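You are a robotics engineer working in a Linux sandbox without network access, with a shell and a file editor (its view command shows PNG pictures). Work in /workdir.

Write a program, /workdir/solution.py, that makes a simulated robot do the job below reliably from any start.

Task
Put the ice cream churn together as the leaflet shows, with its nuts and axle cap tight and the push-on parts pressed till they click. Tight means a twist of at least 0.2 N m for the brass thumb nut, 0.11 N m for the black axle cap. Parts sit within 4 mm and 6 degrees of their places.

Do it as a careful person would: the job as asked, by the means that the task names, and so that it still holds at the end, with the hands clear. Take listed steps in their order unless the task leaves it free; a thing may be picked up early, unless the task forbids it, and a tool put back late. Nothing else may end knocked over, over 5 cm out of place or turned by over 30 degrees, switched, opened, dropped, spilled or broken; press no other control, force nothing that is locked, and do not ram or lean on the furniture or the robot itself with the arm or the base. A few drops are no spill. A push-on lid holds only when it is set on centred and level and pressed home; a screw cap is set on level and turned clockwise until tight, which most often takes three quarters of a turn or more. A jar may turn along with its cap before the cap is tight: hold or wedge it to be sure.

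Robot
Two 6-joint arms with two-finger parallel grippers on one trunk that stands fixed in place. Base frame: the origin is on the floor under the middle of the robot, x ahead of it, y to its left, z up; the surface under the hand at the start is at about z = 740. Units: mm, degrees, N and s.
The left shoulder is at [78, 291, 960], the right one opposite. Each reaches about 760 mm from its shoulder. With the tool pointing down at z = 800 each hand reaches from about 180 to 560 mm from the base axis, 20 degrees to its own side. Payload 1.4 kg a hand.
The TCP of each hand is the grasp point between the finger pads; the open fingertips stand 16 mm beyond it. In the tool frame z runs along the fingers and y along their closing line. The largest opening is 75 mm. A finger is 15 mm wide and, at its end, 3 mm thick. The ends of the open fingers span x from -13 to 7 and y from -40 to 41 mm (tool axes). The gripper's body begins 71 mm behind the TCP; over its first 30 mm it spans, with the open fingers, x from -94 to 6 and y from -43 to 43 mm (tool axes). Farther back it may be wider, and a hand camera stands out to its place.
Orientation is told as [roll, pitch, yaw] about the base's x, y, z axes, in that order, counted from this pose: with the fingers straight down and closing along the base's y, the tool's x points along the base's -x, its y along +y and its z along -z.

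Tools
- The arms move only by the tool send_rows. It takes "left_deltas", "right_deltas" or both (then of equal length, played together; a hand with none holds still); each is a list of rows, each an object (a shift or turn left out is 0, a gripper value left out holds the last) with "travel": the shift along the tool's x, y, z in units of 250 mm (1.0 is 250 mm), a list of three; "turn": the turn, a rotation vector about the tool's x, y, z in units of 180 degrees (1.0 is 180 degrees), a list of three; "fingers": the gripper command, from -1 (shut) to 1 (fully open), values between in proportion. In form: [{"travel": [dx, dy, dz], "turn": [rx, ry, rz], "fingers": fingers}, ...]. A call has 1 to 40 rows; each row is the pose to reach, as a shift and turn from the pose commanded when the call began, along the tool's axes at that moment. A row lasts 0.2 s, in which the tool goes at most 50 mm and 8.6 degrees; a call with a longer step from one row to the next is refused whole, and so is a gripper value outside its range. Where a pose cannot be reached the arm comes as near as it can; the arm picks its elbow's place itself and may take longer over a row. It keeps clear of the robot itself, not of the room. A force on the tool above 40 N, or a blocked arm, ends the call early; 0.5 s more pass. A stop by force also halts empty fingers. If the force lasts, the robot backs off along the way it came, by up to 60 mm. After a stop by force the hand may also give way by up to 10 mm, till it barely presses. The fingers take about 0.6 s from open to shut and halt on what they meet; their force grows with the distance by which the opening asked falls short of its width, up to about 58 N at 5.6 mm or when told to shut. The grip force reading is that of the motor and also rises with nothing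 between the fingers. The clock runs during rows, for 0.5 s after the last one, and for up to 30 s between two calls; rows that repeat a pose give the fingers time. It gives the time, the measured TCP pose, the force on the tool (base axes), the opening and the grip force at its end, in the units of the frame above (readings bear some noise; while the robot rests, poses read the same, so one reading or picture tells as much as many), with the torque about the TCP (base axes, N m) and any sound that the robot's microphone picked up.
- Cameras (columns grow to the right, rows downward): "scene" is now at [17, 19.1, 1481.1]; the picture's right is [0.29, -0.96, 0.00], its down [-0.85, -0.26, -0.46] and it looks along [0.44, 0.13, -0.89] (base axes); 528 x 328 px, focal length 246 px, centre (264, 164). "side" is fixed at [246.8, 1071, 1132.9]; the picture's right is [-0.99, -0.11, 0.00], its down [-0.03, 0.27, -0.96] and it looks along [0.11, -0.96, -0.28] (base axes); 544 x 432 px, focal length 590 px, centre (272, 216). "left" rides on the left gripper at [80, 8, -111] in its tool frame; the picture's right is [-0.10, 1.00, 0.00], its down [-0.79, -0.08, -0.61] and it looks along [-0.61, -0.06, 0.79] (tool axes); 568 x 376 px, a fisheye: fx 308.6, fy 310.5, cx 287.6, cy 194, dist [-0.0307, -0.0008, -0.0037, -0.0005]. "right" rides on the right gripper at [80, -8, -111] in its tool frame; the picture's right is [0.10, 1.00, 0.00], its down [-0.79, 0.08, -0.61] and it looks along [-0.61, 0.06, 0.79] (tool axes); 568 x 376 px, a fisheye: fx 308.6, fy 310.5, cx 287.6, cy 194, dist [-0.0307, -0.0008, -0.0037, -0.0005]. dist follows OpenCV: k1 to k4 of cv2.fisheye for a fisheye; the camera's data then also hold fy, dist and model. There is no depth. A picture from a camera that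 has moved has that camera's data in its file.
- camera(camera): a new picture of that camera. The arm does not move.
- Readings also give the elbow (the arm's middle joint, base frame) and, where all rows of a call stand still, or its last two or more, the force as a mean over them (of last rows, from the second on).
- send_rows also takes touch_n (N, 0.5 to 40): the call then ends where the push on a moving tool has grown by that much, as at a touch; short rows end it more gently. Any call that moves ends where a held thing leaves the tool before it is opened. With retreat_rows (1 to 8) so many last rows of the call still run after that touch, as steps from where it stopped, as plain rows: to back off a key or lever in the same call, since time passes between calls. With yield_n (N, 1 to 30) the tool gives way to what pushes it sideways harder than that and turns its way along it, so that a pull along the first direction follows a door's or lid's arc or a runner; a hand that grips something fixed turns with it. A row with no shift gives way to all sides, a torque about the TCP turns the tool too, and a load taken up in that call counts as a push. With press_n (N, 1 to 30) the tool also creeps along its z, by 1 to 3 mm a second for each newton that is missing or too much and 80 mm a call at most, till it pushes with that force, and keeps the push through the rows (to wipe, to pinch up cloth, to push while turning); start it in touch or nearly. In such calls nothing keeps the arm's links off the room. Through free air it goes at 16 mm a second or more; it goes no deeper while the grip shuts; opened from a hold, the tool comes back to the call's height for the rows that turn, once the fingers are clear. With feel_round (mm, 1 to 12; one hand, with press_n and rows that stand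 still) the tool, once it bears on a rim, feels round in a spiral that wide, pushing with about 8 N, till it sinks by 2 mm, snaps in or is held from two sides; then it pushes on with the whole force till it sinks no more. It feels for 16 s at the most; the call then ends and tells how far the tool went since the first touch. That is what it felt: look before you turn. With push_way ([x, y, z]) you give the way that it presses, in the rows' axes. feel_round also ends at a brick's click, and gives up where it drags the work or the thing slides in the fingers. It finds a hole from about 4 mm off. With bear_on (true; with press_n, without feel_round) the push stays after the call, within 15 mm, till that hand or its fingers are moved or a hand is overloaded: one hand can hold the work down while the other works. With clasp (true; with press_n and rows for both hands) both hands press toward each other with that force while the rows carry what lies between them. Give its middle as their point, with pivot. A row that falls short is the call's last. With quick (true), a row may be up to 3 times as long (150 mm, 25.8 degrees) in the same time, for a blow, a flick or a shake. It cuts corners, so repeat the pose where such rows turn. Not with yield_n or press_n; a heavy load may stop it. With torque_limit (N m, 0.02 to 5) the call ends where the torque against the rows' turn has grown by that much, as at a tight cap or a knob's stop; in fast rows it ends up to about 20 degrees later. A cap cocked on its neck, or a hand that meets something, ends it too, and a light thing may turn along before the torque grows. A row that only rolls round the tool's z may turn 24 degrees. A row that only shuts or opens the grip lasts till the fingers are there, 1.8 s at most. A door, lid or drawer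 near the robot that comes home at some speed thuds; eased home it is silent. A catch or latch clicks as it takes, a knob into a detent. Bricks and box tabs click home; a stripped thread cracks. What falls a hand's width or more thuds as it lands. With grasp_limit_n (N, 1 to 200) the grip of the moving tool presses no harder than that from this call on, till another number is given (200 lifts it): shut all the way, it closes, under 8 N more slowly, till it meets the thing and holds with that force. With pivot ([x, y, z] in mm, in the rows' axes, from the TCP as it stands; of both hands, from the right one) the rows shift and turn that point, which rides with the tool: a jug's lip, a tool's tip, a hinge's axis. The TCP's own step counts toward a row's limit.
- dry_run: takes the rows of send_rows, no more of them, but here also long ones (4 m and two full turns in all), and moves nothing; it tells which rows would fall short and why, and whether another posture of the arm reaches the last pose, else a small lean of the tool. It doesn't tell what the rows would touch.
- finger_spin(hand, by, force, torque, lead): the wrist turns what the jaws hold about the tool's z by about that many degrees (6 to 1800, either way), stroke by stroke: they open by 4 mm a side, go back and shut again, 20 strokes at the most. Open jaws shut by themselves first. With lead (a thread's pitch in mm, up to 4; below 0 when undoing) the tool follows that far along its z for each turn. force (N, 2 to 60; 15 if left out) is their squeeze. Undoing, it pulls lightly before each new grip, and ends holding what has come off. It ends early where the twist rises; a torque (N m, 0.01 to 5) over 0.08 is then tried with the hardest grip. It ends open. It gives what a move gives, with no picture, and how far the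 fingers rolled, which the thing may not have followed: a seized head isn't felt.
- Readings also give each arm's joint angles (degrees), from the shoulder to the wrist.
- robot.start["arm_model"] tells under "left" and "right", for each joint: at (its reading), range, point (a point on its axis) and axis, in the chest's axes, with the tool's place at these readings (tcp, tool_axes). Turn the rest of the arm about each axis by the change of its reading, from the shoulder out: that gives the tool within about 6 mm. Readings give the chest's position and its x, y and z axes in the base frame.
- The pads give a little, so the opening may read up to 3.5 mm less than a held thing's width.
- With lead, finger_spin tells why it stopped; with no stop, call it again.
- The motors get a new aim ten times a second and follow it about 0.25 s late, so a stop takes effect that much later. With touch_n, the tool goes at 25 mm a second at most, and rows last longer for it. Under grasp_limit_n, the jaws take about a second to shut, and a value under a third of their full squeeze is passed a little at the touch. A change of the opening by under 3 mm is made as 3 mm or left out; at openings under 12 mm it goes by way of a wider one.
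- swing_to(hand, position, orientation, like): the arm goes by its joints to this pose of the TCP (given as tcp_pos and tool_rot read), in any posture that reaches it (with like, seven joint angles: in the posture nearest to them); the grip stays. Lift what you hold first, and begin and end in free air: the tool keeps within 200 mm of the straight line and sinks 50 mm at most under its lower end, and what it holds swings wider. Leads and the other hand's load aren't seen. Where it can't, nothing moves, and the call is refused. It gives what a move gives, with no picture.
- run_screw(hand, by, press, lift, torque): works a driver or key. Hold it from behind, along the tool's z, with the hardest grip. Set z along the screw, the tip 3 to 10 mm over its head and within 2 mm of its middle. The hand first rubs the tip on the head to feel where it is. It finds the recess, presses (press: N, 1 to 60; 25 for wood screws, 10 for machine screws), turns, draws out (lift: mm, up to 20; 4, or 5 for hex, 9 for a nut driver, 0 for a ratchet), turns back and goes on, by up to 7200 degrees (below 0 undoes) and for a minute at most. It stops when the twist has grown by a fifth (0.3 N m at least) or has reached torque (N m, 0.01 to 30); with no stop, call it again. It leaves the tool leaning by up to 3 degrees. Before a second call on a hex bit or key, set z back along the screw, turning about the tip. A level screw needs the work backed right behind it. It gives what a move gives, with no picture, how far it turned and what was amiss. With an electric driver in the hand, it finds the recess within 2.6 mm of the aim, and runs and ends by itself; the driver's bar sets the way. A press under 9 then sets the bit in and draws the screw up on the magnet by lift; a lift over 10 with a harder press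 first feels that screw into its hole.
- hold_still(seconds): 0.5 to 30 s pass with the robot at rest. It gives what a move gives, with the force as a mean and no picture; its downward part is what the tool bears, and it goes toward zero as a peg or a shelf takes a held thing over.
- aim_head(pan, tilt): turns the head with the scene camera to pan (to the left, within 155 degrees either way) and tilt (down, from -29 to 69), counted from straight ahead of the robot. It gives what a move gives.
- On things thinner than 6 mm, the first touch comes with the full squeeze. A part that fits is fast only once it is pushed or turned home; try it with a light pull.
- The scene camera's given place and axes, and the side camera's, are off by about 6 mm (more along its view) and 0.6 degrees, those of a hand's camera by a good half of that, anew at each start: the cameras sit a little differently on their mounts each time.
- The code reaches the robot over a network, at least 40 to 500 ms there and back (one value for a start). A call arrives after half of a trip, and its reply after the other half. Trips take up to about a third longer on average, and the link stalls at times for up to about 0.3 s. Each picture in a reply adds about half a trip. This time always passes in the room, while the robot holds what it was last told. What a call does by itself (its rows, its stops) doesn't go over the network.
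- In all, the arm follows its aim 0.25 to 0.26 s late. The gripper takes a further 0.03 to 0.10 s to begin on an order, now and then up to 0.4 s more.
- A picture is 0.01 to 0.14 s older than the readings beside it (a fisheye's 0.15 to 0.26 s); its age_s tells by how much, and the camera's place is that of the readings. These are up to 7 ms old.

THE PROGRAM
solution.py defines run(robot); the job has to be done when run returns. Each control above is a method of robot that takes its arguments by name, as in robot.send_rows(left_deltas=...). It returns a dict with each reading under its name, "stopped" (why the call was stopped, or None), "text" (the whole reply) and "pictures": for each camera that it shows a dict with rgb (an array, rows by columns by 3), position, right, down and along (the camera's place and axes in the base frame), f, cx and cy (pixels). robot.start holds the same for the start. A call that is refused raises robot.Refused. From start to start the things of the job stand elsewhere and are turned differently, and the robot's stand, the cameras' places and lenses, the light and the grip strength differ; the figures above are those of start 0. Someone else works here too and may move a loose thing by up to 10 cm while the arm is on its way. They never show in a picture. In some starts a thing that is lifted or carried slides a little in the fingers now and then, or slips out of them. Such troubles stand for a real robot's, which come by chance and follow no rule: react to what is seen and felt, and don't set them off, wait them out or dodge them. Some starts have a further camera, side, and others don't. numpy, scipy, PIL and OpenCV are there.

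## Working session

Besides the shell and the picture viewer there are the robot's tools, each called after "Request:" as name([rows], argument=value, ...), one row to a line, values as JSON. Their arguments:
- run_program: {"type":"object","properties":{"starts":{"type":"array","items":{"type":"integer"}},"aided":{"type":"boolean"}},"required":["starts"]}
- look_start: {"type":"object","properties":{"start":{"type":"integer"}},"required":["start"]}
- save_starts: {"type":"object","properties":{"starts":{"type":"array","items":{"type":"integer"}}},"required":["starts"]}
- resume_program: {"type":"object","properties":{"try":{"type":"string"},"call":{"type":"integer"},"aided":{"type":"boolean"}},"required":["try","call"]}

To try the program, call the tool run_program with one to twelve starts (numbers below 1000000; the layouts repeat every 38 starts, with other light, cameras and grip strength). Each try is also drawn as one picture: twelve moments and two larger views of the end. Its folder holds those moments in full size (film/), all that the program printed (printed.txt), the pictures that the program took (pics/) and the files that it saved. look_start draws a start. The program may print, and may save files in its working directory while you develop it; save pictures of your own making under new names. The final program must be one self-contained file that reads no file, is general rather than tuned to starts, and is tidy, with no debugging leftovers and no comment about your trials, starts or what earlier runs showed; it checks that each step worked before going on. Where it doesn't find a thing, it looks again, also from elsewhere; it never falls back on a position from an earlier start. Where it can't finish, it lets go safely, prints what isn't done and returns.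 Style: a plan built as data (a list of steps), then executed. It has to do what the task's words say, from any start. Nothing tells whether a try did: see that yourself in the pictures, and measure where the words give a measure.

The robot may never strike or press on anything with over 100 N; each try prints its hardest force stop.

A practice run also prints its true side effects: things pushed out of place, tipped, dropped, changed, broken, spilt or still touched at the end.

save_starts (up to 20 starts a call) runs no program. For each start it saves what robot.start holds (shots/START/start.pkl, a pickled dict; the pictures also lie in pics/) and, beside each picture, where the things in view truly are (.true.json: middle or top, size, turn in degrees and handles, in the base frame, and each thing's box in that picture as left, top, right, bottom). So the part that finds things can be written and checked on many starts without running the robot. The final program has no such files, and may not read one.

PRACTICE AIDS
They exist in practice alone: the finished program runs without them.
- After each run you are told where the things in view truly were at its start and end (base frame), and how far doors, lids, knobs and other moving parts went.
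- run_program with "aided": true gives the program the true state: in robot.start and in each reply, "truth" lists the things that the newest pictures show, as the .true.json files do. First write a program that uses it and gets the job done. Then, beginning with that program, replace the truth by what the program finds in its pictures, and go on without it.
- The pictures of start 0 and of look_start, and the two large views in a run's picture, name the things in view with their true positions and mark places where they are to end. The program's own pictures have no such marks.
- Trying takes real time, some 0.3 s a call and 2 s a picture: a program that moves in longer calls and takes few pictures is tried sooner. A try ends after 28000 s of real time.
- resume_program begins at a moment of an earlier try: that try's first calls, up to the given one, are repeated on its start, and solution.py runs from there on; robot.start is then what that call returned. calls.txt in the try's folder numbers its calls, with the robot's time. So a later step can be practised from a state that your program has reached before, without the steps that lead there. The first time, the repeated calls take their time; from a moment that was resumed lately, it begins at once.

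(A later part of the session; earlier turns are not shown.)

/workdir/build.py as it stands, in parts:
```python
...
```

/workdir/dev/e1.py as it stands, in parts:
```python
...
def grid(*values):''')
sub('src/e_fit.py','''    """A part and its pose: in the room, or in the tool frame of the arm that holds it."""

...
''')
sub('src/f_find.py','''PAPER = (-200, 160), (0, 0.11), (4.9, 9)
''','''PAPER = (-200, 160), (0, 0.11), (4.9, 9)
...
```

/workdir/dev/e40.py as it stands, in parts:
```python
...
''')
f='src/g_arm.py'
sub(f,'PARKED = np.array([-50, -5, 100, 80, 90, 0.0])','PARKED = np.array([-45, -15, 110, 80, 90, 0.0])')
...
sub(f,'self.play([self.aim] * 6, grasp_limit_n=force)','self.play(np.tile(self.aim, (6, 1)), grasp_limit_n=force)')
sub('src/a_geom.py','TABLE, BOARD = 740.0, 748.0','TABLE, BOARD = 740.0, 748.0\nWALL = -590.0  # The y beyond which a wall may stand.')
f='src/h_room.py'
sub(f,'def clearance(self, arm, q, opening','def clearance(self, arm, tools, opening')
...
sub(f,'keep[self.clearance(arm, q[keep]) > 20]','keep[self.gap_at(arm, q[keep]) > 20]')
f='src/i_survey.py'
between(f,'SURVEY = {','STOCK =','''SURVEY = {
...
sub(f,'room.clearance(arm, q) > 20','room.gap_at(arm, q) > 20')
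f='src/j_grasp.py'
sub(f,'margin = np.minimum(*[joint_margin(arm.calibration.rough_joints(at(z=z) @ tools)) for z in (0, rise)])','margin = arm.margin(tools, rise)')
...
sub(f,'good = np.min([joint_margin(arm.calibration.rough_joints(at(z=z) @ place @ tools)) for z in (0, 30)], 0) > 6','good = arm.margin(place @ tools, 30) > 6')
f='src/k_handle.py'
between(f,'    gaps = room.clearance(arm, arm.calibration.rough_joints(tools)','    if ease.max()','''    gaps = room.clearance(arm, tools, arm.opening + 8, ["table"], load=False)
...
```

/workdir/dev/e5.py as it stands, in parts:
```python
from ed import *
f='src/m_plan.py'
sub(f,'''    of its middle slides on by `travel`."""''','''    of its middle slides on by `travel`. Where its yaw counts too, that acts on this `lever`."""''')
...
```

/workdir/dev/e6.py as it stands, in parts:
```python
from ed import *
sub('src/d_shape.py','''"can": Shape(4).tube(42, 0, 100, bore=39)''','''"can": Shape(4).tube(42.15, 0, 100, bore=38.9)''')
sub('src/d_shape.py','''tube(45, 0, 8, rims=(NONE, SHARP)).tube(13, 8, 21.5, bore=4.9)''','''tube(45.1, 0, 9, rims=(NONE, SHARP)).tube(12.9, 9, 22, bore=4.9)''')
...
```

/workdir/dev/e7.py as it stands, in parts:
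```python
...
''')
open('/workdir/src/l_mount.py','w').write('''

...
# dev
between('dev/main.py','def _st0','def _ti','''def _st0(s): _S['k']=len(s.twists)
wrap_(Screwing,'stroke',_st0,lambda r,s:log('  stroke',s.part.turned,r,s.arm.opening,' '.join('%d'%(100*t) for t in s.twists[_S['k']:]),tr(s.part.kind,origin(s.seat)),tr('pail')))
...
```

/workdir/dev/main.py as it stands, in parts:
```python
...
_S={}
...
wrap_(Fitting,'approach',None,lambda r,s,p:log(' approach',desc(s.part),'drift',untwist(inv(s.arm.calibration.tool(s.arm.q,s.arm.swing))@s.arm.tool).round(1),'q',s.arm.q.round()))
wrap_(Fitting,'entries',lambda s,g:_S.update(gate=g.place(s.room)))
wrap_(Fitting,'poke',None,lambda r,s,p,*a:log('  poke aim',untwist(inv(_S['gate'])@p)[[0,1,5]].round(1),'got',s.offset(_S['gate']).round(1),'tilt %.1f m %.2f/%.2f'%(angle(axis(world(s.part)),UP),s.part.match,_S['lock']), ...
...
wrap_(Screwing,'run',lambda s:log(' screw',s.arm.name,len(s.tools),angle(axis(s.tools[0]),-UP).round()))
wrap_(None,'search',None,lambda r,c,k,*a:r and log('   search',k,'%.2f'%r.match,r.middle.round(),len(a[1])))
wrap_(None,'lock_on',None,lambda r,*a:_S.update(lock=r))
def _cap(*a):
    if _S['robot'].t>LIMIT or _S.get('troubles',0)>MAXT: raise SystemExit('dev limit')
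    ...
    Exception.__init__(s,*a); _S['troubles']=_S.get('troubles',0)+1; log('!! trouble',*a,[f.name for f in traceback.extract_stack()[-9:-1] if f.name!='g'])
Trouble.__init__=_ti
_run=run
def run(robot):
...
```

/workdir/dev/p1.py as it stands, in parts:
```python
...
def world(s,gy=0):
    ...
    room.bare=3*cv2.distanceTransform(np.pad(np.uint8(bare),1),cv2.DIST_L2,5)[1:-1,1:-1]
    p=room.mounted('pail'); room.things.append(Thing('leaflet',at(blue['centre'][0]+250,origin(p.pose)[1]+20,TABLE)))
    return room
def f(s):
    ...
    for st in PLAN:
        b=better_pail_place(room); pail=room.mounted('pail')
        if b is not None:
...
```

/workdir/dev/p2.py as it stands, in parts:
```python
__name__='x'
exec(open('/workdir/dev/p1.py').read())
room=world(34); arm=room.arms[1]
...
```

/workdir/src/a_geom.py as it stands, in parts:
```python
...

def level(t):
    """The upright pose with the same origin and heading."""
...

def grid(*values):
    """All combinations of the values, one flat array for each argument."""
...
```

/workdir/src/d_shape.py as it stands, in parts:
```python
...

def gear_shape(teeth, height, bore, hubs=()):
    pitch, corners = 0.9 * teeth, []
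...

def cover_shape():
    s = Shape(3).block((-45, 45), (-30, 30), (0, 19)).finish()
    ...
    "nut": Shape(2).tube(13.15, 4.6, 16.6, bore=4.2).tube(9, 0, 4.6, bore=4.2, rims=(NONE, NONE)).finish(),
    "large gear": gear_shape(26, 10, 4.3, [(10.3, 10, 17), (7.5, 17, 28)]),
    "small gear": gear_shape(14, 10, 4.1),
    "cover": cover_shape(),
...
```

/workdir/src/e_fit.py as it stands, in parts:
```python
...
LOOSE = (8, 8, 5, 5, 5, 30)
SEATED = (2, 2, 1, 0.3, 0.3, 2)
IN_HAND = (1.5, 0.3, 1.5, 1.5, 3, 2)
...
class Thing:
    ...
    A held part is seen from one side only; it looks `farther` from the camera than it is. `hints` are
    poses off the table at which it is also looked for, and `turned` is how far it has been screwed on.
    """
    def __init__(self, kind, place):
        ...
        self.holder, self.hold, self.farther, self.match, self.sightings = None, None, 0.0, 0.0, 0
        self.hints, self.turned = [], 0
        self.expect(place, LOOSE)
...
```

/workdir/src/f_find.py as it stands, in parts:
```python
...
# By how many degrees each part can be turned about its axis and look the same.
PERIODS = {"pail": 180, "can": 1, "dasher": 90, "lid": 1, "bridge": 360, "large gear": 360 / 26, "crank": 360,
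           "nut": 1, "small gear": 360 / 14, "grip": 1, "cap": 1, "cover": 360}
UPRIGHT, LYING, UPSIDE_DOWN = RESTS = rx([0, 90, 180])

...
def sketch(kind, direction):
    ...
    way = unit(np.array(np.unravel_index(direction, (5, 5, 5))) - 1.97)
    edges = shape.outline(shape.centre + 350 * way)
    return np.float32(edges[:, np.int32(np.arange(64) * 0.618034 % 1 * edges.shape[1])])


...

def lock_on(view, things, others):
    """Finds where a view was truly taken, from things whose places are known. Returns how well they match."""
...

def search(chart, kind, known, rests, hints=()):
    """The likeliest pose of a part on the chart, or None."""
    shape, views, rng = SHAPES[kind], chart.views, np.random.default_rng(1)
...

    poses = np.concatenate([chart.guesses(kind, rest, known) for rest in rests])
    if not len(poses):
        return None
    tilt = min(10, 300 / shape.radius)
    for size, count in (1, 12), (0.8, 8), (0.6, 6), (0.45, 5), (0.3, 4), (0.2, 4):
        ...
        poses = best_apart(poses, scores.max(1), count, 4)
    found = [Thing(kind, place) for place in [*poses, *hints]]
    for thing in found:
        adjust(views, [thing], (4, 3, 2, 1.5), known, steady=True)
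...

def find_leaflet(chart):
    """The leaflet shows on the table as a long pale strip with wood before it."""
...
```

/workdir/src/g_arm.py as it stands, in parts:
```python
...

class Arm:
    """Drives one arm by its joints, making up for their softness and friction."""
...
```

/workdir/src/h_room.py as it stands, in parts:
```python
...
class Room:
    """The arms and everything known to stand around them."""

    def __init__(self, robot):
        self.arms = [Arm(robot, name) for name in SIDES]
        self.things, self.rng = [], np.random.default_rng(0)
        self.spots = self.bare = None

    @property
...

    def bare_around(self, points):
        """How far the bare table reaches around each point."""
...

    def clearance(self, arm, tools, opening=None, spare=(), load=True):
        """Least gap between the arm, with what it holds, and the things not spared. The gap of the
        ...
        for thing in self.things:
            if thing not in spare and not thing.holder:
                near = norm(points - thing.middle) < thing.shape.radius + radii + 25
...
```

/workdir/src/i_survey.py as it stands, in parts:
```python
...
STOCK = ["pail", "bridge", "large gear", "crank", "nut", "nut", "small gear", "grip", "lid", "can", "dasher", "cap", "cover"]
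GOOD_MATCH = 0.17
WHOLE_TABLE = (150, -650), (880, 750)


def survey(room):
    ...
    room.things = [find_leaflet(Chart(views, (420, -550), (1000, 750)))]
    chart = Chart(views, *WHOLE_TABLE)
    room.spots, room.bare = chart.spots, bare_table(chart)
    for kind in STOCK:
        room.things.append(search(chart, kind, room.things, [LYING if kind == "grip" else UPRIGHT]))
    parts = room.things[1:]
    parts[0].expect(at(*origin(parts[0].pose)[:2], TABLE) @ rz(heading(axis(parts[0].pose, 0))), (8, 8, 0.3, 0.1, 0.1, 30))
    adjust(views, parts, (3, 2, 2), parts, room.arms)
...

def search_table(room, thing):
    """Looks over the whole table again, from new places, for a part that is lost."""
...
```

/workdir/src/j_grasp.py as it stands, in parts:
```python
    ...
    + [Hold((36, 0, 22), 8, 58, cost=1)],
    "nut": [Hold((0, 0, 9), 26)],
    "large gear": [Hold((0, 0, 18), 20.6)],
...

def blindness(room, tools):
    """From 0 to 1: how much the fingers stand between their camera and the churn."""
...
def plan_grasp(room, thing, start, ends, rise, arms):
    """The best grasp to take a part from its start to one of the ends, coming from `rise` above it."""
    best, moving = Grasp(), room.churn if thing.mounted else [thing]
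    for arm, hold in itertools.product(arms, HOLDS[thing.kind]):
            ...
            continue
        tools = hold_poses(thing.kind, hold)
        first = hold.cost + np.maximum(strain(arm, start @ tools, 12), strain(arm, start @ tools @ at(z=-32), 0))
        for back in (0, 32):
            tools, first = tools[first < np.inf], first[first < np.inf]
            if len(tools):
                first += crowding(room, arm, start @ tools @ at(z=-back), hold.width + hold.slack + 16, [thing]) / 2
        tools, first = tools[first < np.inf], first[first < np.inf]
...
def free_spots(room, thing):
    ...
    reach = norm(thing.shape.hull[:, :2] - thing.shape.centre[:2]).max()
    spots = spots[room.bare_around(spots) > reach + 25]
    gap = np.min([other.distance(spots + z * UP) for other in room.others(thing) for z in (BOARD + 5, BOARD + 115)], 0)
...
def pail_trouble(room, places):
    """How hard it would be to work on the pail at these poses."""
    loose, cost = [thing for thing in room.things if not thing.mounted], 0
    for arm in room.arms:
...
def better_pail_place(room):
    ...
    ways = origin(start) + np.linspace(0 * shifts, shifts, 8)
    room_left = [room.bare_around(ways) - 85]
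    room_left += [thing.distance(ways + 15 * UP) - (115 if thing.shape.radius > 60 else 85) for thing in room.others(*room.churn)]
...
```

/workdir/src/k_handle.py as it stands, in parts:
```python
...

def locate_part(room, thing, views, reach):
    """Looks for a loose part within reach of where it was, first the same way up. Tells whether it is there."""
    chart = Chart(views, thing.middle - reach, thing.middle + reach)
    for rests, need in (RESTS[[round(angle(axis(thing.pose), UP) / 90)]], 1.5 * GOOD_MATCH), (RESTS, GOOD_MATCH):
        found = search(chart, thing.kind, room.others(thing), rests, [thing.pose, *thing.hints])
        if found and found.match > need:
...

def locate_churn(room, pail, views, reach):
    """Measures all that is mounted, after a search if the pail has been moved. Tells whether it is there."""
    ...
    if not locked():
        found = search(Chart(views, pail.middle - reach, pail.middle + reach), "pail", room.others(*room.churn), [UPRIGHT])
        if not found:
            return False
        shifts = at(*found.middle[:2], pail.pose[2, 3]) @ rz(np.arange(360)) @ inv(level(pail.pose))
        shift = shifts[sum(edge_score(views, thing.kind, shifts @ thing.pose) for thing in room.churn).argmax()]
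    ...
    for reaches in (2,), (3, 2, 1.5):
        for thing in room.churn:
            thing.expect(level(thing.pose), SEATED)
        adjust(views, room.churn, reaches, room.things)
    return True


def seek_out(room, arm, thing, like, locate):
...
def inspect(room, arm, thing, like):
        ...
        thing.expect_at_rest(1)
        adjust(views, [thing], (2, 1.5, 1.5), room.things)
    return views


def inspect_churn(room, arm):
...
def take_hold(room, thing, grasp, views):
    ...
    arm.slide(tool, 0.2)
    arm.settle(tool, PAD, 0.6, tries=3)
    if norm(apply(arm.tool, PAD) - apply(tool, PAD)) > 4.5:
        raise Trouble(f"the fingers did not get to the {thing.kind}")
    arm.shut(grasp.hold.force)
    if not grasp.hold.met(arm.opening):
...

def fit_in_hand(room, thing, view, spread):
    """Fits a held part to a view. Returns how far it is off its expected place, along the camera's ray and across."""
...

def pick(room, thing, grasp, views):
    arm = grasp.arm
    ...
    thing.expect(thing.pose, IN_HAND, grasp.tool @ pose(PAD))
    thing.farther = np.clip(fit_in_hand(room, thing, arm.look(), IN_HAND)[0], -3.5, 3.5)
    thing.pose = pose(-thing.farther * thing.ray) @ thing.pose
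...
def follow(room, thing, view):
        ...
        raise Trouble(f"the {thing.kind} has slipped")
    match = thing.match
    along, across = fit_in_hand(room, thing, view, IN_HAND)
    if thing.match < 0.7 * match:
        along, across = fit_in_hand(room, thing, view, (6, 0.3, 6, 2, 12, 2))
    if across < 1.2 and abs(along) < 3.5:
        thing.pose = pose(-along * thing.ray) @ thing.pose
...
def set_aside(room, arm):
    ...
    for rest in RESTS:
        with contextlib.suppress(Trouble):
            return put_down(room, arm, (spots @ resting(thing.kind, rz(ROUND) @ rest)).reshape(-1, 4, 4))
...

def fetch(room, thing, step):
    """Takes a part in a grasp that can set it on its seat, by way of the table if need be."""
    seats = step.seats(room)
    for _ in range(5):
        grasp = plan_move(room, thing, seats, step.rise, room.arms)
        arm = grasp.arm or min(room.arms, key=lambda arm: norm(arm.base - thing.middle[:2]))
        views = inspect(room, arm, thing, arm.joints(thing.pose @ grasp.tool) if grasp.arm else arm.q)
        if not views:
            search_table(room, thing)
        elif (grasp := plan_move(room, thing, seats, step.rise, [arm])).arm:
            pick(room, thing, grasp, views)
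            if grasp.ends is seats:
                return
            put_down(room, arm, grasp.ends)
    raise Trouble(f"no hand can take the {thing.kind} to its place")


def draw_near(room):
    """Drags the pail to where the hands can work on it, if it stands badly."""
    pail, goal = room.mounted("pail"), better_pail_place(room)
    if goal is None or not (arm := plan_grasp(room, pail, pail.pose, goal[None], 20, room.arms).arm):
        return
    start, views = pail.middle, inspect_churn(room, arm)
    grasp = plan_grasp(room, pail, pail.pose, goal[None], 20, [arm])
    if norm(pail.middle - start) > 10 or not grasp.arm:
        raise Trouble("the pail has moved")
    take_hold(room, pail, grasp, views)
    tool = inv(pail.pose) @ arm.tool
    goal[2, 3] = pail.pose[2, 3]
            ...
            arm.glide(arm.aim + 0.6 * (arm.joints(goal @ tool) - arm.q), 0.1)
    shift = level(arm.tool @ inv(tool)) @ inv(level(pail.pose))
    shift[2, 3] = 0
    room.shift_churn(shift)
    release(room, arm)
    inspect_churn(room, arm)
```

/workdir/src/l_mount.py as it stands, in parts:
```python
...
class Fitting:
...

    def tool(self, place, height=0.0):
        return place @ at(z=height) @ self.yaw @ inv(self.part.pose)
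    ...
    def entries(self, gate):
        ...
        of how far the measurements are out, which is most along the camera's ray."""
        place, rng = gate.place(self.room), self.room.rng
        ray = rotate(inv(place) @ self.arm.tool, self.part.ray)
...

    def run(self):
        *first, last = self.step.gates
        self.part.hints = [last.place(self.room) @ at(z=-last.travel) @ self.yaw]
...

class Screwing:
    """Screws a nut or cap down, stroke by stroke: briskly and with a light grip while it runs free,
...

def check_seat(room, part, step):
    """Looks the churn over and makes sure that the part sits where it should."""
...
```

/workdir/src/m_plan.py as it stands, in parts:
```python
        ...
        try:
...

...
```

View /workdir/v/a.png

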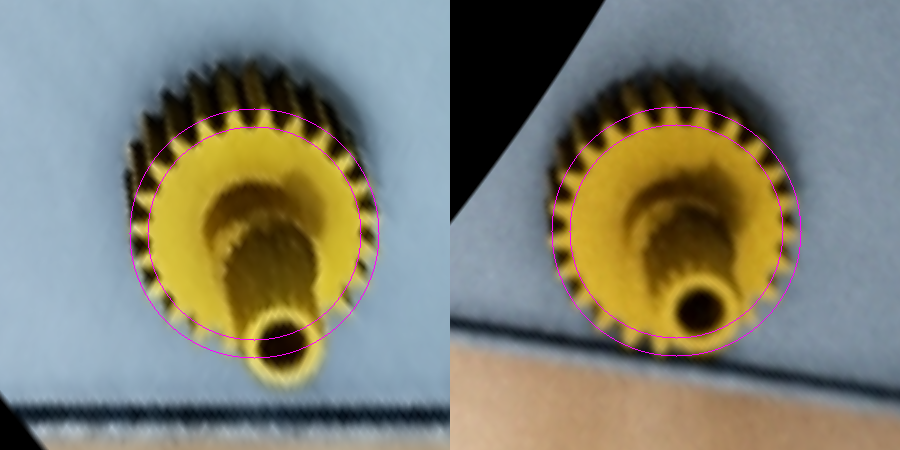

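```bash
cd /workdir/dev && grep -h -A3 '"name": "small orange gear"\|"name": "large yellow gear"' ../shots/8/pics/000_scene.true.json | head -5; python3 - <<'E'
import sys; sys.path.insert(0,'/workdir'); import os; os.chdir('/workdir')
from tools_truth import truth
print([t for t in truth(8) if 'e gear' in t['name'] or 'w gear' in t['name']])
E
cat > t40.py <<'E'
from offh import *
def gear(teeth,prof,hubs,bore):
    a,b,c,d=prof; corners=[]; height=10; pitch=teeth
    for tooth in rz(np.arange(teeth)*360/teeth):
        corners+=list(apply(tooth,[(pitch-a,-b,height),(pitch+c,-d,height),(pitch+c,d,height),(pitch-a,b,height)]))
    s=Shape(2).tube(pitch-0.6,0,height,bore=bore,rims=(NONE,NONE)).ring(bore,0).ring(bore,height); s.walls[:,3]=pitch+c-.2
    for r,z0,z1 in hubs: s.tube(r,z0,z1,bore=bore,rims=(NONE,SHARP))
    return s.finish().lines(*corners,corners[0])
D=[]
for s in (37,8,34):
    room=restore(f'/workdir/runs/033_start{s}/sweep.pkl',None)
    for a in room.arms:
        e=a.calibration.errors.copy(); e[5]=-a.side*e[6]; e[6]=0; a.calibration=Calibration(a.side,a.calibration.given_mount,e)
    views=room.sv+[v for v in room.sw[1::2] if v.q[2]<30 and v.q[5]>-45][:9]
    for v in room.sv+room.sw: v.nudge=np.zeros(6); v.place()
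    calibrate_by_details(room.arms,views); parts=room.things[1:]; adjust(views,parts,(3,2,2,1.5,1.5),parts,room.arms)
    for kind in ('large gear','small gear'):
        th=[t for t in room.things if t.kind==kind][0]; V=[]
        for v in room.sw[1::2]+room.sv:
            c=apply(inv(v.camera),th.middle); u=v.project(c)
            if c[2]>0 and 40<u[0]<528 and 40<u[1]<336 and v.clear[int(u[1]),int(u[0])]: V.append((norm(c),len(V),v))
        for d,_,v in sorted(V)[:2]: v.place(); D.append((kind,v,at(*th.middle[:2],748)))
def score(kind,teeth,prof,keep=None):
    sh=gear(teeth,prof,[(10.3,10,17),(7.5,17,28)] if kind[0]=='l' else [],4.3 if kind[0]=='l' else 4.1); out=[]
    for i,(k,v,p) in enumerate(D):
        if k!=kind: continue
        best=[]
        for P in ([keep[i]] if keep and i in keep else [p@at(x,y)@rz(a) for a in np.arange(4)*90/teeth for x,y in ((0,0),(2,0),(-2,0),(0,2),(0,-2))]):
            th=Thing(kind,P); th.shape=sh; th.expect(P,(3,3,1,.5,.5,30)); adjust([v],[th],(2,1.5,1.5),steady=True); best.append((th.match,len(best),th.pose))
        m,_,P=max(best); out.append(m)
        if keep is not None: keep.setdefault(i,P)
    return np.array(out)
for kind,ns in (('large gear',(23,)),('small gear',(12,13,14))):
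    for n in ns: print(kind,n,score(kind,n,(2,1.9,1.7,.7)).round(2))
    n=23 if kind[0]=='l' else 13; keep={}; prof=np.array([2,1.9,1.7,.7]); b=score(kind,n,prof,keep).mean()
    for it in range(3):
        for j in range(4):
            for d in (-.3,.3):
                p=prof+d*np.eye(4)[j]; m=score(kind,n,p,keep).mean() if p[3]>0 else 0
                if m>b: b,prof=m,p
    print(kind,prof,b)
E
python3 t40.py
```

```text
{"time_s": 0.0, "things": [{"name": "wooden churn pail", "centre": [494.0, 108.0, 815.0], "size": [204.0, 156.0, 150.0], "yaw": 178.0, "tilt": 0, "foot_top_z": [740.0, 890.0], "box": [251, 115, 300, 175]}, {"name": "cream can", "centre": [724.0, 468.0, 790.0], "size": [84.0, 84.0, 100.0], "yaw": -33.0, "tilt": 0, "foot_top_z": [740.0, 840.0], "box": [205, 33, 231, 68]}, {"name": "white dasher", "centre": [577.0, 276.0, 810.0], "size": [74.0, 74.0, 139.0], "yaw": -96.0, "tilt": 0, "foot_top_z": [740.0, 879.0], "box": [235, 96, 254, 119]}, {"name": "can lid", "centre": [472.0, 422.0, 759.0], "size": [90.0, 90.0, 22.0], "yaw": -81.0, "tilt": 0, "foot_top_z": [748.0, 770.0], "box": [181, 106, 206, 128]}, {"name": "green gear bridge", "centre": [381.0, 408.0, 780.0], "size": [206.0, 54.0, 50.0], "yaw": -81.0, "tilt": 0, "foot_top_z": [755.0, 804.0], "box": [154, 126, 183, 141]}, {"name": "large yellow gear", "centre": [443.0, -121.0, 762.0], "size": [44.0, 44.0, 28.0], "yaw": -49.0, "tilt": 0, "foot_top_z": [748.0, 776.0], "box": [321, 191, 336, 206]}, {"name": "brass thumb nut", "centre": [376.0, -146.0, 755.0], "size": [27.0, 27.0, 15.0], "yaw": -81.0, "tilt": 0, "foot_top_z": [748.0, 763.0], "box": [322, 215, 330, 224]}, {"name": "brass thumb nut", "centre": [386.0, -210.0, 755.0], "size": [27.0, 27.0, 15.0], "yaw": -81.0, "tilt": 0, "foot_top_z": [748.0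, 763.0], "box": [341, 222, 349, 231]}, {"name": "small orange gear", "centre": [365.0, -281.0, 753.0], "size": [24.0, 24.0, 10.0], "yaw": 134.0, "tilt": 0, "foot_top_z": [748.0, 758.0], "box": [357, 238, 366, 248]}, {"name": "clear gear cover", "centre": [469.0, -233.0, 757.0], "size": [90.0, 60.0, 19.0], "yaw": -81.0, "tilt": 0, "foot_top_z": [748.0, 767.0], "box": [346, 194, 379, 221]}, {"name": "green crank", "centre": [532.0, -144.0, 760.0], "size": [28.0, 85.0, 25.0], "yaw": 9.0, "tilt": 0, "foot_top_z": [748.0, 773.0], "box": [334, 172, 359, 186]}, {"name": "black axle cap", "centre": [550.0, -249.0, 756.0], "size": [24.0, 24.0, 16.0], "yaw": -81.0, "tilt": 0, "foot_top_z": [748.0, 764.0], "box": [373, 186, 381, 193]}, {"name": "red crank grip", "centre": [691.0, -113.0, 751.0], "size": [24.0, 24.0, 38.0], "yaw": -9.0, "tilt": 89, "foot_top_z": [735.0, 768.0], "box": [353, 132, 365, 142]}, {"name": "blue gear board", "centre": [486.0, -198.0, 745.0], "size": [240.0, 300.0, 11.0], "yaw": -81.0, "tilt": 0, "foot_top_z": [740.0, 751.0], "box": [306, 148, 401, 254]}, {"name": "grey can board", "centre": [480.0, 424.0, 747.0], "size": [240.0, 300.0, 15.0], "yaw": -81.0, "tilt": 0, "foot_top_z": [740.0, 755.0], "box": [146, 70, 242, 161]}]}
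[{'name': 'blue gear board', 'centre': [486.0, -198.0, 745.0], 'size': [240.0, 300.0, 11.0], 'yaw': -81.0, 'tilt': 0, 'foot_top_z': [740.0, 751.0], 'box': [275, 192, 387, 243]}, {'name': 'large yellow gear', 'centre': [443.0, -121.0, 762.0], 'size': [44.0, 44.0, 28.0], 'yaw': -49.0, 'tilt': 0, 'foot_top_z': [748.0, 776.0], 'box': [318, 217, 337, 232]}, {'name': 'small orange gear', 'centre': [365.0, -281.0, 753.0], 'size': [24.0, 24.0, 10.0], 'yaw': 134.0, 'tilt': 0, 'foot_top_z': [748.0, 758.0], 'box': [372, 208, 383, 215]}]
large gear 23 [0.6  0.62 0.51 0.44 0.32 0.36]
large gear [1.7 2.2 2.  0.7] 0.5200210025082085
small gear 12 [0.43 0.29 0.32 0.31 0.31 0.28]
small gear 13 [0.52 0.27 0.43 0.37 0.31 0.27]
small gear 14 [0.36 0.28 0.34 0.32 0.28 0.24]
small gear [1.1 2.5 1.1 0.1] 0.4852519337709152
```

```bash
cd /workdir/dev && cat > e41.py <<'E'
from ed import *
f='src/d_shape.py'
between(f,'def gear_shape','def cover_shape','''def gear_shape(teeth, bore, hubs=()):
    """A gear of module 2: its pitch radius is its number of teeth."""
    tooth = np.array([(-1.6, -2.2, 10), (1.8, -0.6, 10), (1.8, 0.6, 10), (-1.6, 2.2, 10)]) + teeth * X
    corners = apply(rz(np.arange(teeth) * 360 / teeth), tooth).reshape(-1, 3)
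    s = Shape(2).tube(teeth - 0.6, 0, 10, bore=bore, rims=(NONE, NONE)).ring(bore, 0).ring(bore, 10)
    s.walls[:, 3] = teeth + 1.6
    for r, z0, z1 in hubs:
        s.tube(r, z0, z1, bore=bore, rims=(NONE, SHARP))
    return s.finish().lines(*corners, corners[0])


''')
sub(f,'gear_shape(26, 10, 4.3,','gear_shape(23, 4.3,'); sub(f,'gear_shape(14, 10, 4.1)','gear_shape(13, 4.1)')
f='src/e_fit.py'
sub(f,'SEATED = (2, 2, 1, 0.3, 0.3, 2)','SEATED = (2, 2, 0.7, 0.3, 0.3, 2)')
sub(f,'''poses off the table at which it is also looked for, and `turned` is how far it has been screwed on.''',
 '''poses off the table at which it is also looked for. `step` is the step of the plan that fits it,
    `misses` how often that has failed, and `turned` how far it has been screwed on.''')
sub(f,'self.hints, self.turned = [], 0','self.hints, self.step, self.misses, self.turned = [], None, 0, 0')
f='src/f_find.py'
sub(f,'360 / 26','360 / 23'); sub(f,'360 / 14','360 / 13')
sub(f,'UPRIGHT, LYING, UPSIDE_DOWN = RESTS = rx([0, 90, 180])','SPINNING = ("dasher", "small gear", "large gear", "crank")\nUPRIGHT, LYING = RESTS = rx([0, 90])\nGOOD_MATCH = 0.17')
sub(f,'''    edges = shape.outline(shape.centre + 350 * way)
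''','''    edges = shape.outline(shape.centre + 350 * way)
    edges = edges if edges.size else shape.edges.transpose(1, 0, 2)
''')
sub(f,'''def lock_on(''','''def respin(views, thing, others):
    """Turns a part about its axis till its edges lie best on those in the views."""
    spins = rz(wrap(np.arange(0, PERIODS[thing.kind], 1.5), PERIODS[thing.kind]))
    hits = sum(agreement(view, thing.seen_from(view) @ spins, *thing.visible(view, others))[0] for view in views)
    thing.pose = thing.pose @ spins[hits.argmax()]


def lock_on(''')
sub(f,'''def search(chart, kind, known, rests, hints=()):
    """The likeliest pose of a part on the chart, or None."""''','''def search(chart, kind, known, rest, hints=()):
    """The likeliest pose of a part on the chart, with its match."""''')
sub(f,'''    poses = np.concatenate([chart.guesses(kind, rest, known) for rest in rests])
    if not len(poses):
        return None
''','''    poses = chart.guesses(kind, rest, known)
    if not len(poses):
        return Thing(kind, np.eye(4))
''')
sub(f,'''    found = [Thing(kind, place) for place in [*poses, *hints]]
''','''    twins = [origin(other.pose) for other in known if other.kind == kind]
    hints = [hint for hint in hints if all(norm(origin(hint) - twin) > 12 for twin in twins)]
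    found = [Thing(kind, place) for place in [*poses, *hints]]
''')
sub(f,'''def find_leaflet''','''def find_again(chart, thing, known, need=GOOD_MATCH):
    """Looks for a loose part, which most likely rests the same way up as before. Tells whether it is there."""
    same, other = RESTS if thing.pose[2, 2] > 0.7 else RESTS[::-1]
    found = search(chart, thing.kind, known, same, [thing.pose, *thing.hints])
    if found.match < 1.5 * GOOD_MATCH:
        tipped = search(chart, thing.kind, known, other)
        found = tipped if tipped.match > 1.35 * max(found.match, need) else found
    if found.match > need:
        thing.pose = found.pose
    return found.match > need


def find_leaflet''')
f='src/h_room.py'
sub(f,'''        self.spots = self.bare = None
''','''        self.spots = self.bare = self.boards = None
        self.workplace = np.zeros(3)
''')
sub(f,'''    """The arms and everything known to stand around them."""''','''    """The arms and everything known to stand around them.

    For each of the `spots` on the table, `bare` tells how far the bare table reaches around it, and `boards`
    whether a close look showed a board on it. `workplace` is where the pail was last found to stand well.
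    """''')
between(f,'    def bare_around','    def clearance','''    def chart(self, views):
        chart = Chart(views, (150, -650), (880, 750))
        self.spots, self.bare = chart.spots, bare_table(chart)
        self.boards = np.zeros_like(self.bare)
        return chart

    def look_up(self, layer, points):
        return sample(layer, (points[..., :2] - self.spots[0, 0, :2]) / Chart.CELL)

''')
f='src/i_survey.py'
sub(f,'GOOD_MATCH = 0.17\nWHOLE_TABLE = (150, -650), (880, 750)\n','')
sub(f,'''    chart = Chart(views, *WHOLE_TABLE)
    room.spots, room.bare = chart.spots, bare_table(chart)
''','''    chart = room.chart(views)
''')
sub(f,'[LYING if kind == "grip" else UPRIGHT]','LYING if kind == "grip" else UPRIGHT')
sub(f,'''parts[0].expect(at(*origin(parts[0].pose)[:2], TABLE) @ rz(heading(axis(parts[0].pose, 0))), (8, 8, 0.3, 0.1, 0.1, 30))''','''parts[0].expect(level(parts[0].pose, TABLE), (8, 8, 0.3, 0.1, 0.1, 30))''')
between(f,'def search_table',None,'''def survey_again(room, things):
    """Looks over the whole table again, from new places, for parts that may have been moved.
    Returns those that were seen."""
    views = []
    for arm in room.arms:
        room.make_way(arm)
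        for q in SURVEY[arm.name] + room.rng.uniform(-2, 2, (len(SURVEY[arm.name]), 6)):
            if room.gap_at(arm, q) > 20:
                room.go(arm, q, rest=3)
                views.append(arm.look())
    chart = room.chart(views)
    return [thing for i, thing in enumerate(things)
            if find_again(chart, thing, room.others(*things[i:]), 0.6 * GOOD_MATCH)]
''')
between('src/a_geom.py','def level(t):','def grid','''def level(t, z=None):
    """The upright pose with the same origin and heading, or at another height."""
    return at(t[..., 0, 3], t[..., 1, 3], t[..., 2, 3] if z is None else z) @ rz(heading(axis(t, 0)))


''')
f='src/j_grasp.py'
sub(f,'"nut": [Hold((0, 0, 9), 26)],','"nut": [Hold((0, 0, 9), 26), Hold((0, 0, 13), 26, cost=0.7)],')
sub(f,'def blindness','''def scraping(room, tools, opening):
    """How deep the open fingertips would dig into a board."""
    tips = apply(tools, np.c_[*grid((-5, 6), np.outer((-0.5, 0.5), (opening - 8, opening + 6)).ravel(), 15)])
    return (np.maximum(BOARD + 1 - tips[..., 2], 0) * room.look_up(room.boards, tips)).max(-1)


def blindness''')
between(f,'        tools = hold_poses(thing.kind, hold)\n        first','        for back in','''        tools, opening = hold_poses(thing.kind, hold), hold.width + hold.slack + 16
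        first = hold.cost + np.maximum(strain(arm, start @ tools, 12), strain(arm, start @ tools @ at(z=-32), 0))
        first += scraping(room, start @ tools, opening) + room.rng.uniform(0, 2 * thing.misses, len(tools))
''')
sub(f,'at(z=-back), hold.width + hold.slack + 16, [thing])','at(z=-back), opening, [thing])')
sub(f,'''The best grasp to take a part from its start to one of the ends, coming from `rise` above it."""''','''The best grasp to take a part from its start to one of the ends, coming from `rise` above it.
    After each miss, chance has more of a say."""''')
sub(f,'room.bare_around(spots)','room.look_up(room.bare, spots)'); sub(f,'room.bare_around(ways)','room.look_up(room.bare, ways)')
sub(f,'loose, cost = [thing for thing in room.things if not thing.mounted], 0','loose, cost = [thing for thing in room.things if not thing.mounted and not thing.step], 0')
f='src/k_handle.py'
between(f,'def locate_part','def locate_churn','''def locate_part(room, thing, views, reach):
    return find_again(Chart(views, thing.middle - reach, thing.middle + reach), thing, room.others(thing))


''')
sub(f,'''room.others(*room.churn), [UPRIGHT])
        if not found:
            return False
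''','''room.others(*room.churn), UPRIGHT)
''')
sub(f,'''        for thing in room.churn:
            thing.expect(level(thing.pose), SEATED)
''','''        for thing in room.churn:
            if thing.kind in SPINNING:
                respin(views, thing, room.things)
            place = thing.step.seats(room)[0] if thing.step else level(pail.pose, TABLE)
            thing.expect(pose(origin(place)) @ rz(heading(axis(thing.pose, 0))), SEATED)
''')
sub(f,'''        adjust(views, [thing], (2, 1.5, 1.5), room.things)
''','''        adjust(views, [thing], (2, 1.5, 1.5), room.things)
        near = norm(room.spots[..., :2] - thing.middle[:2]) < 60
        room.boards[near] = tint_share(views, room.spots[near] + TABLE * UP, WOOD) < 0.2
''')
between(f,'''    arm.settle(tool, PAD, 0.6, tries=3)''','''    arm.shut(grasp.hold.force)''','''    for within in (2.5, 4.5):
        arm.settle(tool, PAD, 0.6, tries=3)
        if norm(apply(arm.tool, PAD) - apply(tool, PAD)) < within:
            break
    else:
        raise Trouble(f"the fingers did not get to the {thing.kind}")
''')
between(f,'def fit_in_hand','def pick','''def fit_in_hand(room, thing, view):
    """Fits a held part to a view, searching more widely if it matches worse than before. Returns how far
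    it is off its expected place, along the camera's ray and across."""
    mount, usual = view.arm.calibration.mount, thing.match
    for spread in IN_HAND, (6, 0.3, 6, 2, 12, 2):
        start, found = thing.pose, []
        for move in likely_moves(view, [thing], room.things, spread, inv(mount) @ pose(PAD)):
            thing.pose = mount @ move @ inv(mount) @ start
            adjust([view], [thing], (3, 2, 1.5), room.things, steady=True)
            found.append((thing.match * (0.92 if found else 1), thing.pose))
        thing.match, thing.pose = max(found, key=lambda pair: pair[0])
        if thing.match > 0.7 * usual:
            break
    off = thing.middle - apply(thing.expected, thing.shape.centre)
    return dot(off, thing.ray), norm(np.cross(off, thing.ray))


''')
sub(f,'fit_in_hand(room, thing, arm.look(), IN_HAND)[0]','fit_in_hand(room, thing, arm.look())[0]')
between(f,'''    match = thing.match
    along, across''','''    if across < 1.2''','''    along, across = fit_in_hand(room, thing, view)
''')
between(f,'def fetch','def draw_near','''def fetch(room, thing, step):
    """Takes a part in a grasp that can set it on its seat, by way of the table if need be.
    Where it has been moved, other parts may have been moved too."""
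    seats = step.seats(room)
    for _ in range(6):
        grasp, middle = plan_move(room, thing, seats, step.rise, room.arms), thing.middle
        arm = grasp.arm or min(room.arms, key=lambda arm: norm(arm.base - middle[:2]))
        views = inspect(room, arm, thing, arm.joints(thing.pose @ grasp.tool) if grasp.arm else arm.q)
        loose = [other for other in room.things if other.kind in HOLDS and not other.mounted]
        if not views:
            if thing not in survey_again(room, loose):
                raise Trouble(f"the {thing.kind} is nowhere to be seen")
        elif norm(thing.middle - middle) > 25 and not thing.holder and len(loose) > 1:
            survey_again(room, [other for other in loose if other is not thing])
        elif (grasp := plan_move(room, thing, seats, step.rise, [arm])).arm:
            pick(room, thing, grasp, views)
            if grasp.ends is seats:
                return
            put_down(room, arm, grasp.ends)
    raise Trouble(f"no hand can take the {thing.kind} to its place")


'''.replace(' and not thing.holder',''))
between(f,'def draw_near','''    start, views = pail.middle''','''def draw_near(room):
    """Drags the pail to where the hands can work on it, if it stands badly."""
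    pail = room.mounted("pail")
    if norm(pail.middle - room.workplace) > 25 and (goal := better_pail_place(room)) is not None:
        if arm := plan_grasp(room, pail, pail.pose, goal[None], 20, room.arms).arm:
            drag(room, arm, pail, goal)
    room.workplace = pail.middle


def drag(room, arm, pail, goal):
''')
sub(f,'''    shift = level(arm.tool @ inv(tool)) @ inv(level(pail.pose))
    shift[2, 3] = 0
    room.shift_churn(shift)
''','''    room.shift_churn(level(arm.tool @ inv(tool), TABLE) @ inv(level(pail.pose, TABLE)))
''')
f='src/l_mount.py'
sub(f,'''    def tool(self, place, height=0.0):''','''    def place(self, gate):
        """Where a gate is; all count as turned like the last one."""
        return pose(origin(gate.place(self.room)), self.step.gates[-1].place(self.room)[:3, :3])

    def tool(self, place, height=0.0):''')
sub(f,'place, rng = gate.place(self.room), self.room.rng','place, rng = self.place(gate), self.room.rng')
between(f,'''    def run(self):
        *first''','class Screwing','''    def straighten(self, gate):
        """Leads what the part was pushed onto back to its own seat, from which it may have swung."""
        arm, base = self.arm, self.room.mounted(gate.on)
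        arm.relax()
        align(self.room, arm, self.step)
        off = apply(base.step.seats(self.room)[0], gate.x * X) - origin(arm.tool @ self.part.pose)
        if norm(off[:2]) > 2:
            arm.settle(at(*off[:2]) @ arm.tool, origin(self.part.pose), 1, tries=4)

    def run(self):
        *first, last = self.step.gates
        self.part.step, self.part.hints = self.step, [self.place(last) @ at(z=-last.travel) @ self.yaw]
        self.approach(self.place(last) @ at(z=-self.step.depth))
        for gate in first:
            self.lower(self.place(gate), self.HOVER)
            next(self.entries(gate))
        self.lower(self.place(last), self.HOVER)
        for place in self.entries(last):
            if self.step.torque or self.push_home(place @ at(z=-self.step.depth)):
                break
        self.part.mounted = True
        if last.on in SPINNING and last.x:
            self.straighten(last)
        release(self.room, self.arm)


''')
between(f,'def check_seat',None,'''def check_seat(room, part, step):
    """Looks the churn over and makes sure that the part sits where it should, unless it was felt to."""
    for _ in range(2):
        part.pose = level(part.pose, step.seats(room)[0, 2, 3])
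        inspect_churn(room, room.busy_arm)
        off = norm(origin(part.pose) - origin(step.seats(room)[0]))
        if step.click or step.torque or off < 3.8 and part.match > GOOD_MATCH:
            return
    part.mounted = False
    raise Trouble(f"the {part.kind} is not on its seat")
''')
f='src/m_plan.py'
sub(f,'''        draw_near(room)
        fetch''','''        if part.misses < ATTEMPTS / 2:
            draw_near(room)
        fetch''')
sub(f,'''    for attempt in range(ATTEMPTS):
        try:
            if attempt:
                recover(room)
            return carry_out(room, step, part)
        except Trouble as trouble:
            print(f"{step.part}: {trouble}")
''','''    while part.misses < ATTEMPTS:
        try:
            if part.misses:
                recover(room)
            return carry_out(room, step, part)
        except MISHAPS as trouble:
            print(f"{step.part}: {trouble}")
            part.misses += 1
''')
sub(f,'    except Trouble as trouble:\n        print(f"Stopped','    except MISHAPS as trouble:\n        print(f"Stopped')
sub(f,'contextlib.suppress(Trouble)','contextlib.suppress(*MISHAPS)'); sub(f,'contextlib.suppress(Trouble)','contextlib.suppress(*MISHAPS)')
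sub('src/g_arm.py','''class Arm:''','''# The other two come up where a search or a fit is left with nothing to work on.
MISHAPS = (Trouble, ValueError, IndexError)


class Arm:''')
sub('dev/main.py',"r and log('   search',k,'%.2f'%r.match,r.middle.round(),len(a[1]))","log('   search',k,'%.2f'%r.match,r.middle.round(),'lying' if a[1][2,2]<.5 else '')")
sub('dev/main.py',"_S.update(gate=g.place(s.room))","_S.update(gate=s.place(g))")
sub('dev/main.py',"def _cap(","""wrap_(None,'survey_again',lambda room,T:log(' survey again'),lambda r,room,T:[log('  ',t in r,desc(t)) for t in T])
wrap_(Fitting,'straighten',lambda s,g:log(' straighten',tr('crank')),lambda r,s,g:log(' straightened',desc(s.part)))
wrap_(None,'calibrate_by_details',None,lambda r,arms,v:_S.update(arms=arms))
wrap_(None,'survey',None,lambda r,room:[log('   cal',a.calibration.errors.round(1)) for a in room.arms])
def _cap(""")
sub('dev/main.py',"Trouble.__init__=_ti","Trouble.__init__=_ti\nMISHAPS=(Trouble,)")
sub('dev/p1.py',"    p=room.mounted('pail'); room.things","    room.boards=0*room.bare; p=room.mounted('pail'); room.things")
sub('dev/p1.py',"        b=better_pail_place(room); pail","        b=better_pail_place(room) if st is PLAN[0] else None; pail")
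E
python3 e41.py && cd .. && python3 build.py && python3 dev/lint.py | tail -20; cd dev; time python3 p1.py 2>&1 | cut -c1-250
```

```text
unused moment in joint_torques
unused q in camera_slopes
unused swing in camera_slopes
unused points in calibrate_mount
unused directions in calibrate_mount
unused reach in calibrate_mount
unused others in likely_moves
unused twins in search
unused tools in margin
unused rest in glide
unused marks in glide
unused lags in move
unused opening in hand_balls
unused z in hand_balls
unused robot in __init__
unused things in others
unused gap in route
unused chart in survey_again
unused kinds in align
12 long lines
1: [drag 85/0 c1 L396 R431] caL2/15 daL2/10 liL2/10 brL2/10 nuR2/15(l180/0) nuR2/10(r180/0) smR3/5 laR2/10 coR2/10 crR2/10 caR2/10(r180/5) grR6/50 2s
0: [drag 178/30 c1 L307 R466] caL2/10 daL2/10 liL1/5 brL3/10 nuL3/25(l180/0) nuL3/25(l180/0) smR3/10 laL2/10 coR2/20 crL2/5 caR2/20(l180/0) grR2>R5/45 9s
3: [drag 143/0 c1 L447 R431] caL2/15 daL4/35 liL2/5 brL2/10 nuR3/20(l141/20) nuR2/0(l180/0) smR3/5 laR2/5 coR2/10 crR2/0 caR2/5(r180/5) grR5/40 2s
2: [drag 92/60 c2 L368 R488] caL2/15 daL2/20 liL1/10 brL2/0 nuL2/5(l180/0) nuL2/0(l180/0) smR3/10 laL2/20 coR3/20 crR4/25 caR3/25(l180/0) grR3>R6/45 10s
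4: [drag 92/45 c2 L441 R565] caL3/30 daL11>L2/15 liL2/15 brL2/10 nuL4/35(l144/20) nuL2/5(l180/0) smR5/30 laL3/25 coR3/30 crR4>R5/30 caL2/20(l159/5) grR6/40 2s
6: [drag 100/0 c1 L386 R432] caL2/10 daL2/10 liL2/5 brL3/15 nuR3/20(l180/0) nuR3/25(l180/0) smR3/10 laL2/15 coR2/15 crR3/15 caR2/15(l180/5) grL6/45 1s
7: [drag 78/-30 c1 L301 R500] caL2/15 daL2/10 liL1/5 brL1/5 nuL2/5(l180/0) nuL2/0(l180/0) smR3/10 laL2/10 coR2/15 crR3/10 caR2/15(l180/0) grR3>R6/55 9s
5: [drag 92/0 c1 L388 R436] caL2/10 daL2/10 liL2/0 brL2/5 nuR2/5(r180/0) nuL2/5(l180/0) smR3/5 laR2/15 coR2/15 crR3/20 caR2/15(l180/0) grR6>R5/45 15s
9: [drag 170/0 c1 L434 R458] caL2/20 daL2/15 liL2/10 brL2/10 nuR2/5(r180/5) nuR3/15(l180/0) smR3/10 laR2/20 coR2/15 crR3/15 caR2/15(l180/5) grR5/40 1s
8: [drag 122/30 c1 L424 R475] caL6/50 daL2/15 liL2/10 brL2/5 nuR2/0(l180/0) nuR4/30(l153/10) smR3/10 laR2/15 coR2/15 crR3/5 caR2/10(l180/5) grR7>R6/45 11s
11: caL2/15 daL2/15 liL2/10 brL2/5 nuR4/30(l147/15) nuR2/5(l180/0) smR3/15 laR2/15 coR2/15 crR3/10 caR2/10(l180/5) grR5/45 1s
10: [drag 41/60 c2 L467 R510] caL2/15 daL2/20 liL2/15 brR3/25 nuL3/20(l135/35) nuR2/5(l180/0) smR3/15 laL2/20 coR3/25 crL4/30 caR3/30(l138/30) grR2>L7/50 11s
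13: [drag 161/-60 c1 L349 R511] caL2/20 daL2/15 liL1/5 brL1/5 nuL2/0(l180/0) nuL2/10(l180/0) smL2/5 laL2/10 coR3/20 crL3/0 caR2/20(l180/0) grR5/40 2s
14: [drag 130/30 c1 L327 R516] caL3/20 daL2/10 liL1/5 brL2/0 nuL2/0(l180/0) nuL2/0(l180/0) smR3/20 laL2/10 coL2/20 crL2/10 caL3/25(l180/0) grL6/45 2s
12: [drag 165/0 c1 L428 R429] caL2/15 daL3/30 liL2/10 brL2/10 nuR2/5(r180/5) nuR2/5(l180/0) smR3/5 laR2/15 coR3/0 crR2/10 caR2/15(r165/10) grR4>R7/60 9s
16: [drag 130/0 c1 L469 R448] caL2/20 daL2/20 liL2/15 brL2/15 nuR2/0(l180/0) nuR3/20(r135/30) smR3/5 laR2/15 coR2/15 crR3/10 caR2/10(r180/5) grR4>L5/45 9s
15: [drag 208/-60 c1 L402 R510] caL7/55 daL2/25 liL2/10 brL2/0 nuL2/5(l180/0) nuR2/5(l180/0) smR4/20 laL2/20 coR2>R3/25 crL6/40 caR3/30(l180/5) grR11>R6/50 13s
18: [drag 202/0 c3 L438 R444] caL2/20 daL4/35 liL2/10 brL2/10 nuR2/5(l180/0) nuR3/20(r135/25) smR3/5 laR2/15 coR2/15 crR4/10 caR2/5(l180/5) grR2>R6/45 8s
17: [drag 117/0 c1 L432 R460] caL3/25 daL2/25 liL2/10 brL2/5 nuR2/0(r180/0) nuR3/25(l180/10) smR3/5 laR2/20 coR2/15 crR3/20 caR2/20(l153/15) grR3>R6/45 10s
20: [drag 135/0 c1 L412 R440] caL2/20 daL2/20 liL2/10 brL2/0 nuR2/0(l180/0) nuR3/25(l180/5) smR3/0 laR2/5 coR2/10 crR2/5 caR2/5(l180/5) grR3>R5/45 7s
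19: [drag 98/0 c1 L424 R439] caL2/15 daL2/20 liL2/10 brL2/0 nuR3/25(l180/5) nuR2/5(r180/0) smR3/5 laR2/20 coR2/15 crR3/15 caR2/15(l180/5) grR9/75 10s
21: [drag 162/0 c1 L365 R471] caL3/30 daL2/10 liL1/5 brL2/0 nuL2/0(l180/0) nuR3/30(l180/0) smR3/10 laL2/15 coR3/15 crR3/20 caR2/20(l180/0) grR6>R6/45 11s
22: [drag 122/0 c1 L430 R430] caL4/40 daL2/15 liL2/10 brL2/10 nuR3/20(l147/15) nuR2/0(l180/0) smR3/5 laR2/15 coR2/15 crR3/15 caR2/15(l147/15) grR9>R6/45 13s
24: [drag 108/0 c1 L359 R447] caL3/30 daL2/10 liL1/5 brL2/5 nuL2/5(l180/0) nuR2/5(l180/5) smR3/5 laL2/5 coR2/10 crR3/15 caR2/15(l180/0) grL7/45 2s
25: [drag 136/-60 c1 L367 R503] caL2/15 daL2/10 liL2/10 brL2/0 nuR2/0(l180/0) nuL2/0(l180/0) smR4/15 laL2/10 coR2/20 crR3/15 caR2/15(l180/0) grL5/40 2s
23: [drag 160/0 c2 L431 R502] caL2/15 daL2/15 liL2/10 brL2/5 nuL3/20(l159/10) nuR2/0(l180/0) smR3/15 laR2/15 coR2/15 crR5/15 caR2/15(l180/5) grR3>R6/45 9s
26: [drag 112/0 c1 L331 R447] caL2/10 daL2/10 liL1/5 brL2/5 nuL2/0(l180/0) nuL2/5(l180/0) smR3/10 laL2/10 coR2/15 crL3/15 caR2/15(l180/0) grL5/45 2s
27: [drag 165/0 c2 L464 R444] caL2/15 daL8>L2/15 liL2/15 brL2/15 nuR2/5(l180/0) nuR3/25(l129/30) smR3/5 laR2/20 coR2/15 crR3/15 caR2/15(r123/20) grR3>L6/55 13s
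28: [drag 158/0 c1 L302 R535] caL4/35 daL2/10 liL1/5 brL2/15 nuL2/5(l180/0) nuL2/0(l180/0) smL3/10 laL2/5 coL2/10 crL2/5 caL2/5(l180/0) grR6>L5/45 13s
29: caL2/15 daL2/15 liL2/10 brL3/10 nuR3/10(l180/0) nuR2/15(r177/10) smR3/10 laR2/15 coR5/15 crR3/15 caR2/15(l180/5) grR2>L6/45 6s
30: [drag 192/-15 c1 L273 R538] caL2/10 daL2/10 liL1/5 brL1/0 nuL2/5(l180/0) nuL2/0(l180/0) smL2/0 laL2/5 coL2/10 crL2/5 caL2/5(l180/0) grL1>L6/45 15s
31: [drag 133/0 c2 L458 R464] caL2/15 daL2/20 liL2/15 brL2/5 nuR4/30(l135/15) nuR2/0(r180/0) smR3/10 laR2/10 coR2/15 crR3/5 caR2/10(r168/10) grR7>R5/45 12s
33: [drag 104/30 c1 L375 R483] caL2/15 daL2/10 liL1/10 brL2/0 nuL2/5(l180/0) nuR2/5(l180/0) smR3/10 laL2/20 coR2/15 crR3/10 caR2/10(l180/0) grR3>R6/45 7s
32: [drag 127/-45 c1 L353 R487] caL2/20 daL2/20 liL1/0 brL1/0 nuR2/5(l180/0) nuL2/0(l180/0) smR3/15 laR3/25 coR3/20 crL3/15 caL2/10(l180/0) grR7>R6/45 11s
35: [drag 153/0 c1 L431 R424] caL3/30 daL2/15 liL2/10 brL2/10 nuR2/5(l180/0) nuR2/5(r180/5) smR3/5 laR2/15 coR2/0 crR2/10 caR2/15(r180/5) grR5/40 1s
34: [drag 180/0 c2 L445 R446] caL3/25 daL2/25 liL2/10 brL2/5 nuR2/0(r180/0) nuR3/25(l180/5) smR3/5 laR2/20 coR2/15 crR3/20 caR2/15(l150/10) grR13>L7/60 11s
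36: [drag 204/-60 c2 L400 R492] caL3/25 daL2/15 liL2/10 brL2/0 nuL2/0(l180/0) nuR2/0(l180/0) smL3/5 laR2/10 coR2/15 crR3/10 caR2/10(l180/5) grR7>R6/45 10s
37: [drag 100/60 c2 L392 R537] caL3/30 daL3/30 liL2/10 brL2/5 nuL2/5(l180/5) nuL2/5(l180/0) smL3/5 laL2/10 coR4/20 crR2>R4/20 caR3/20(l180/0) grR13>R5/45 13s
real	2m32.548s
user	4m50.143s
sys	0m0.883s
```

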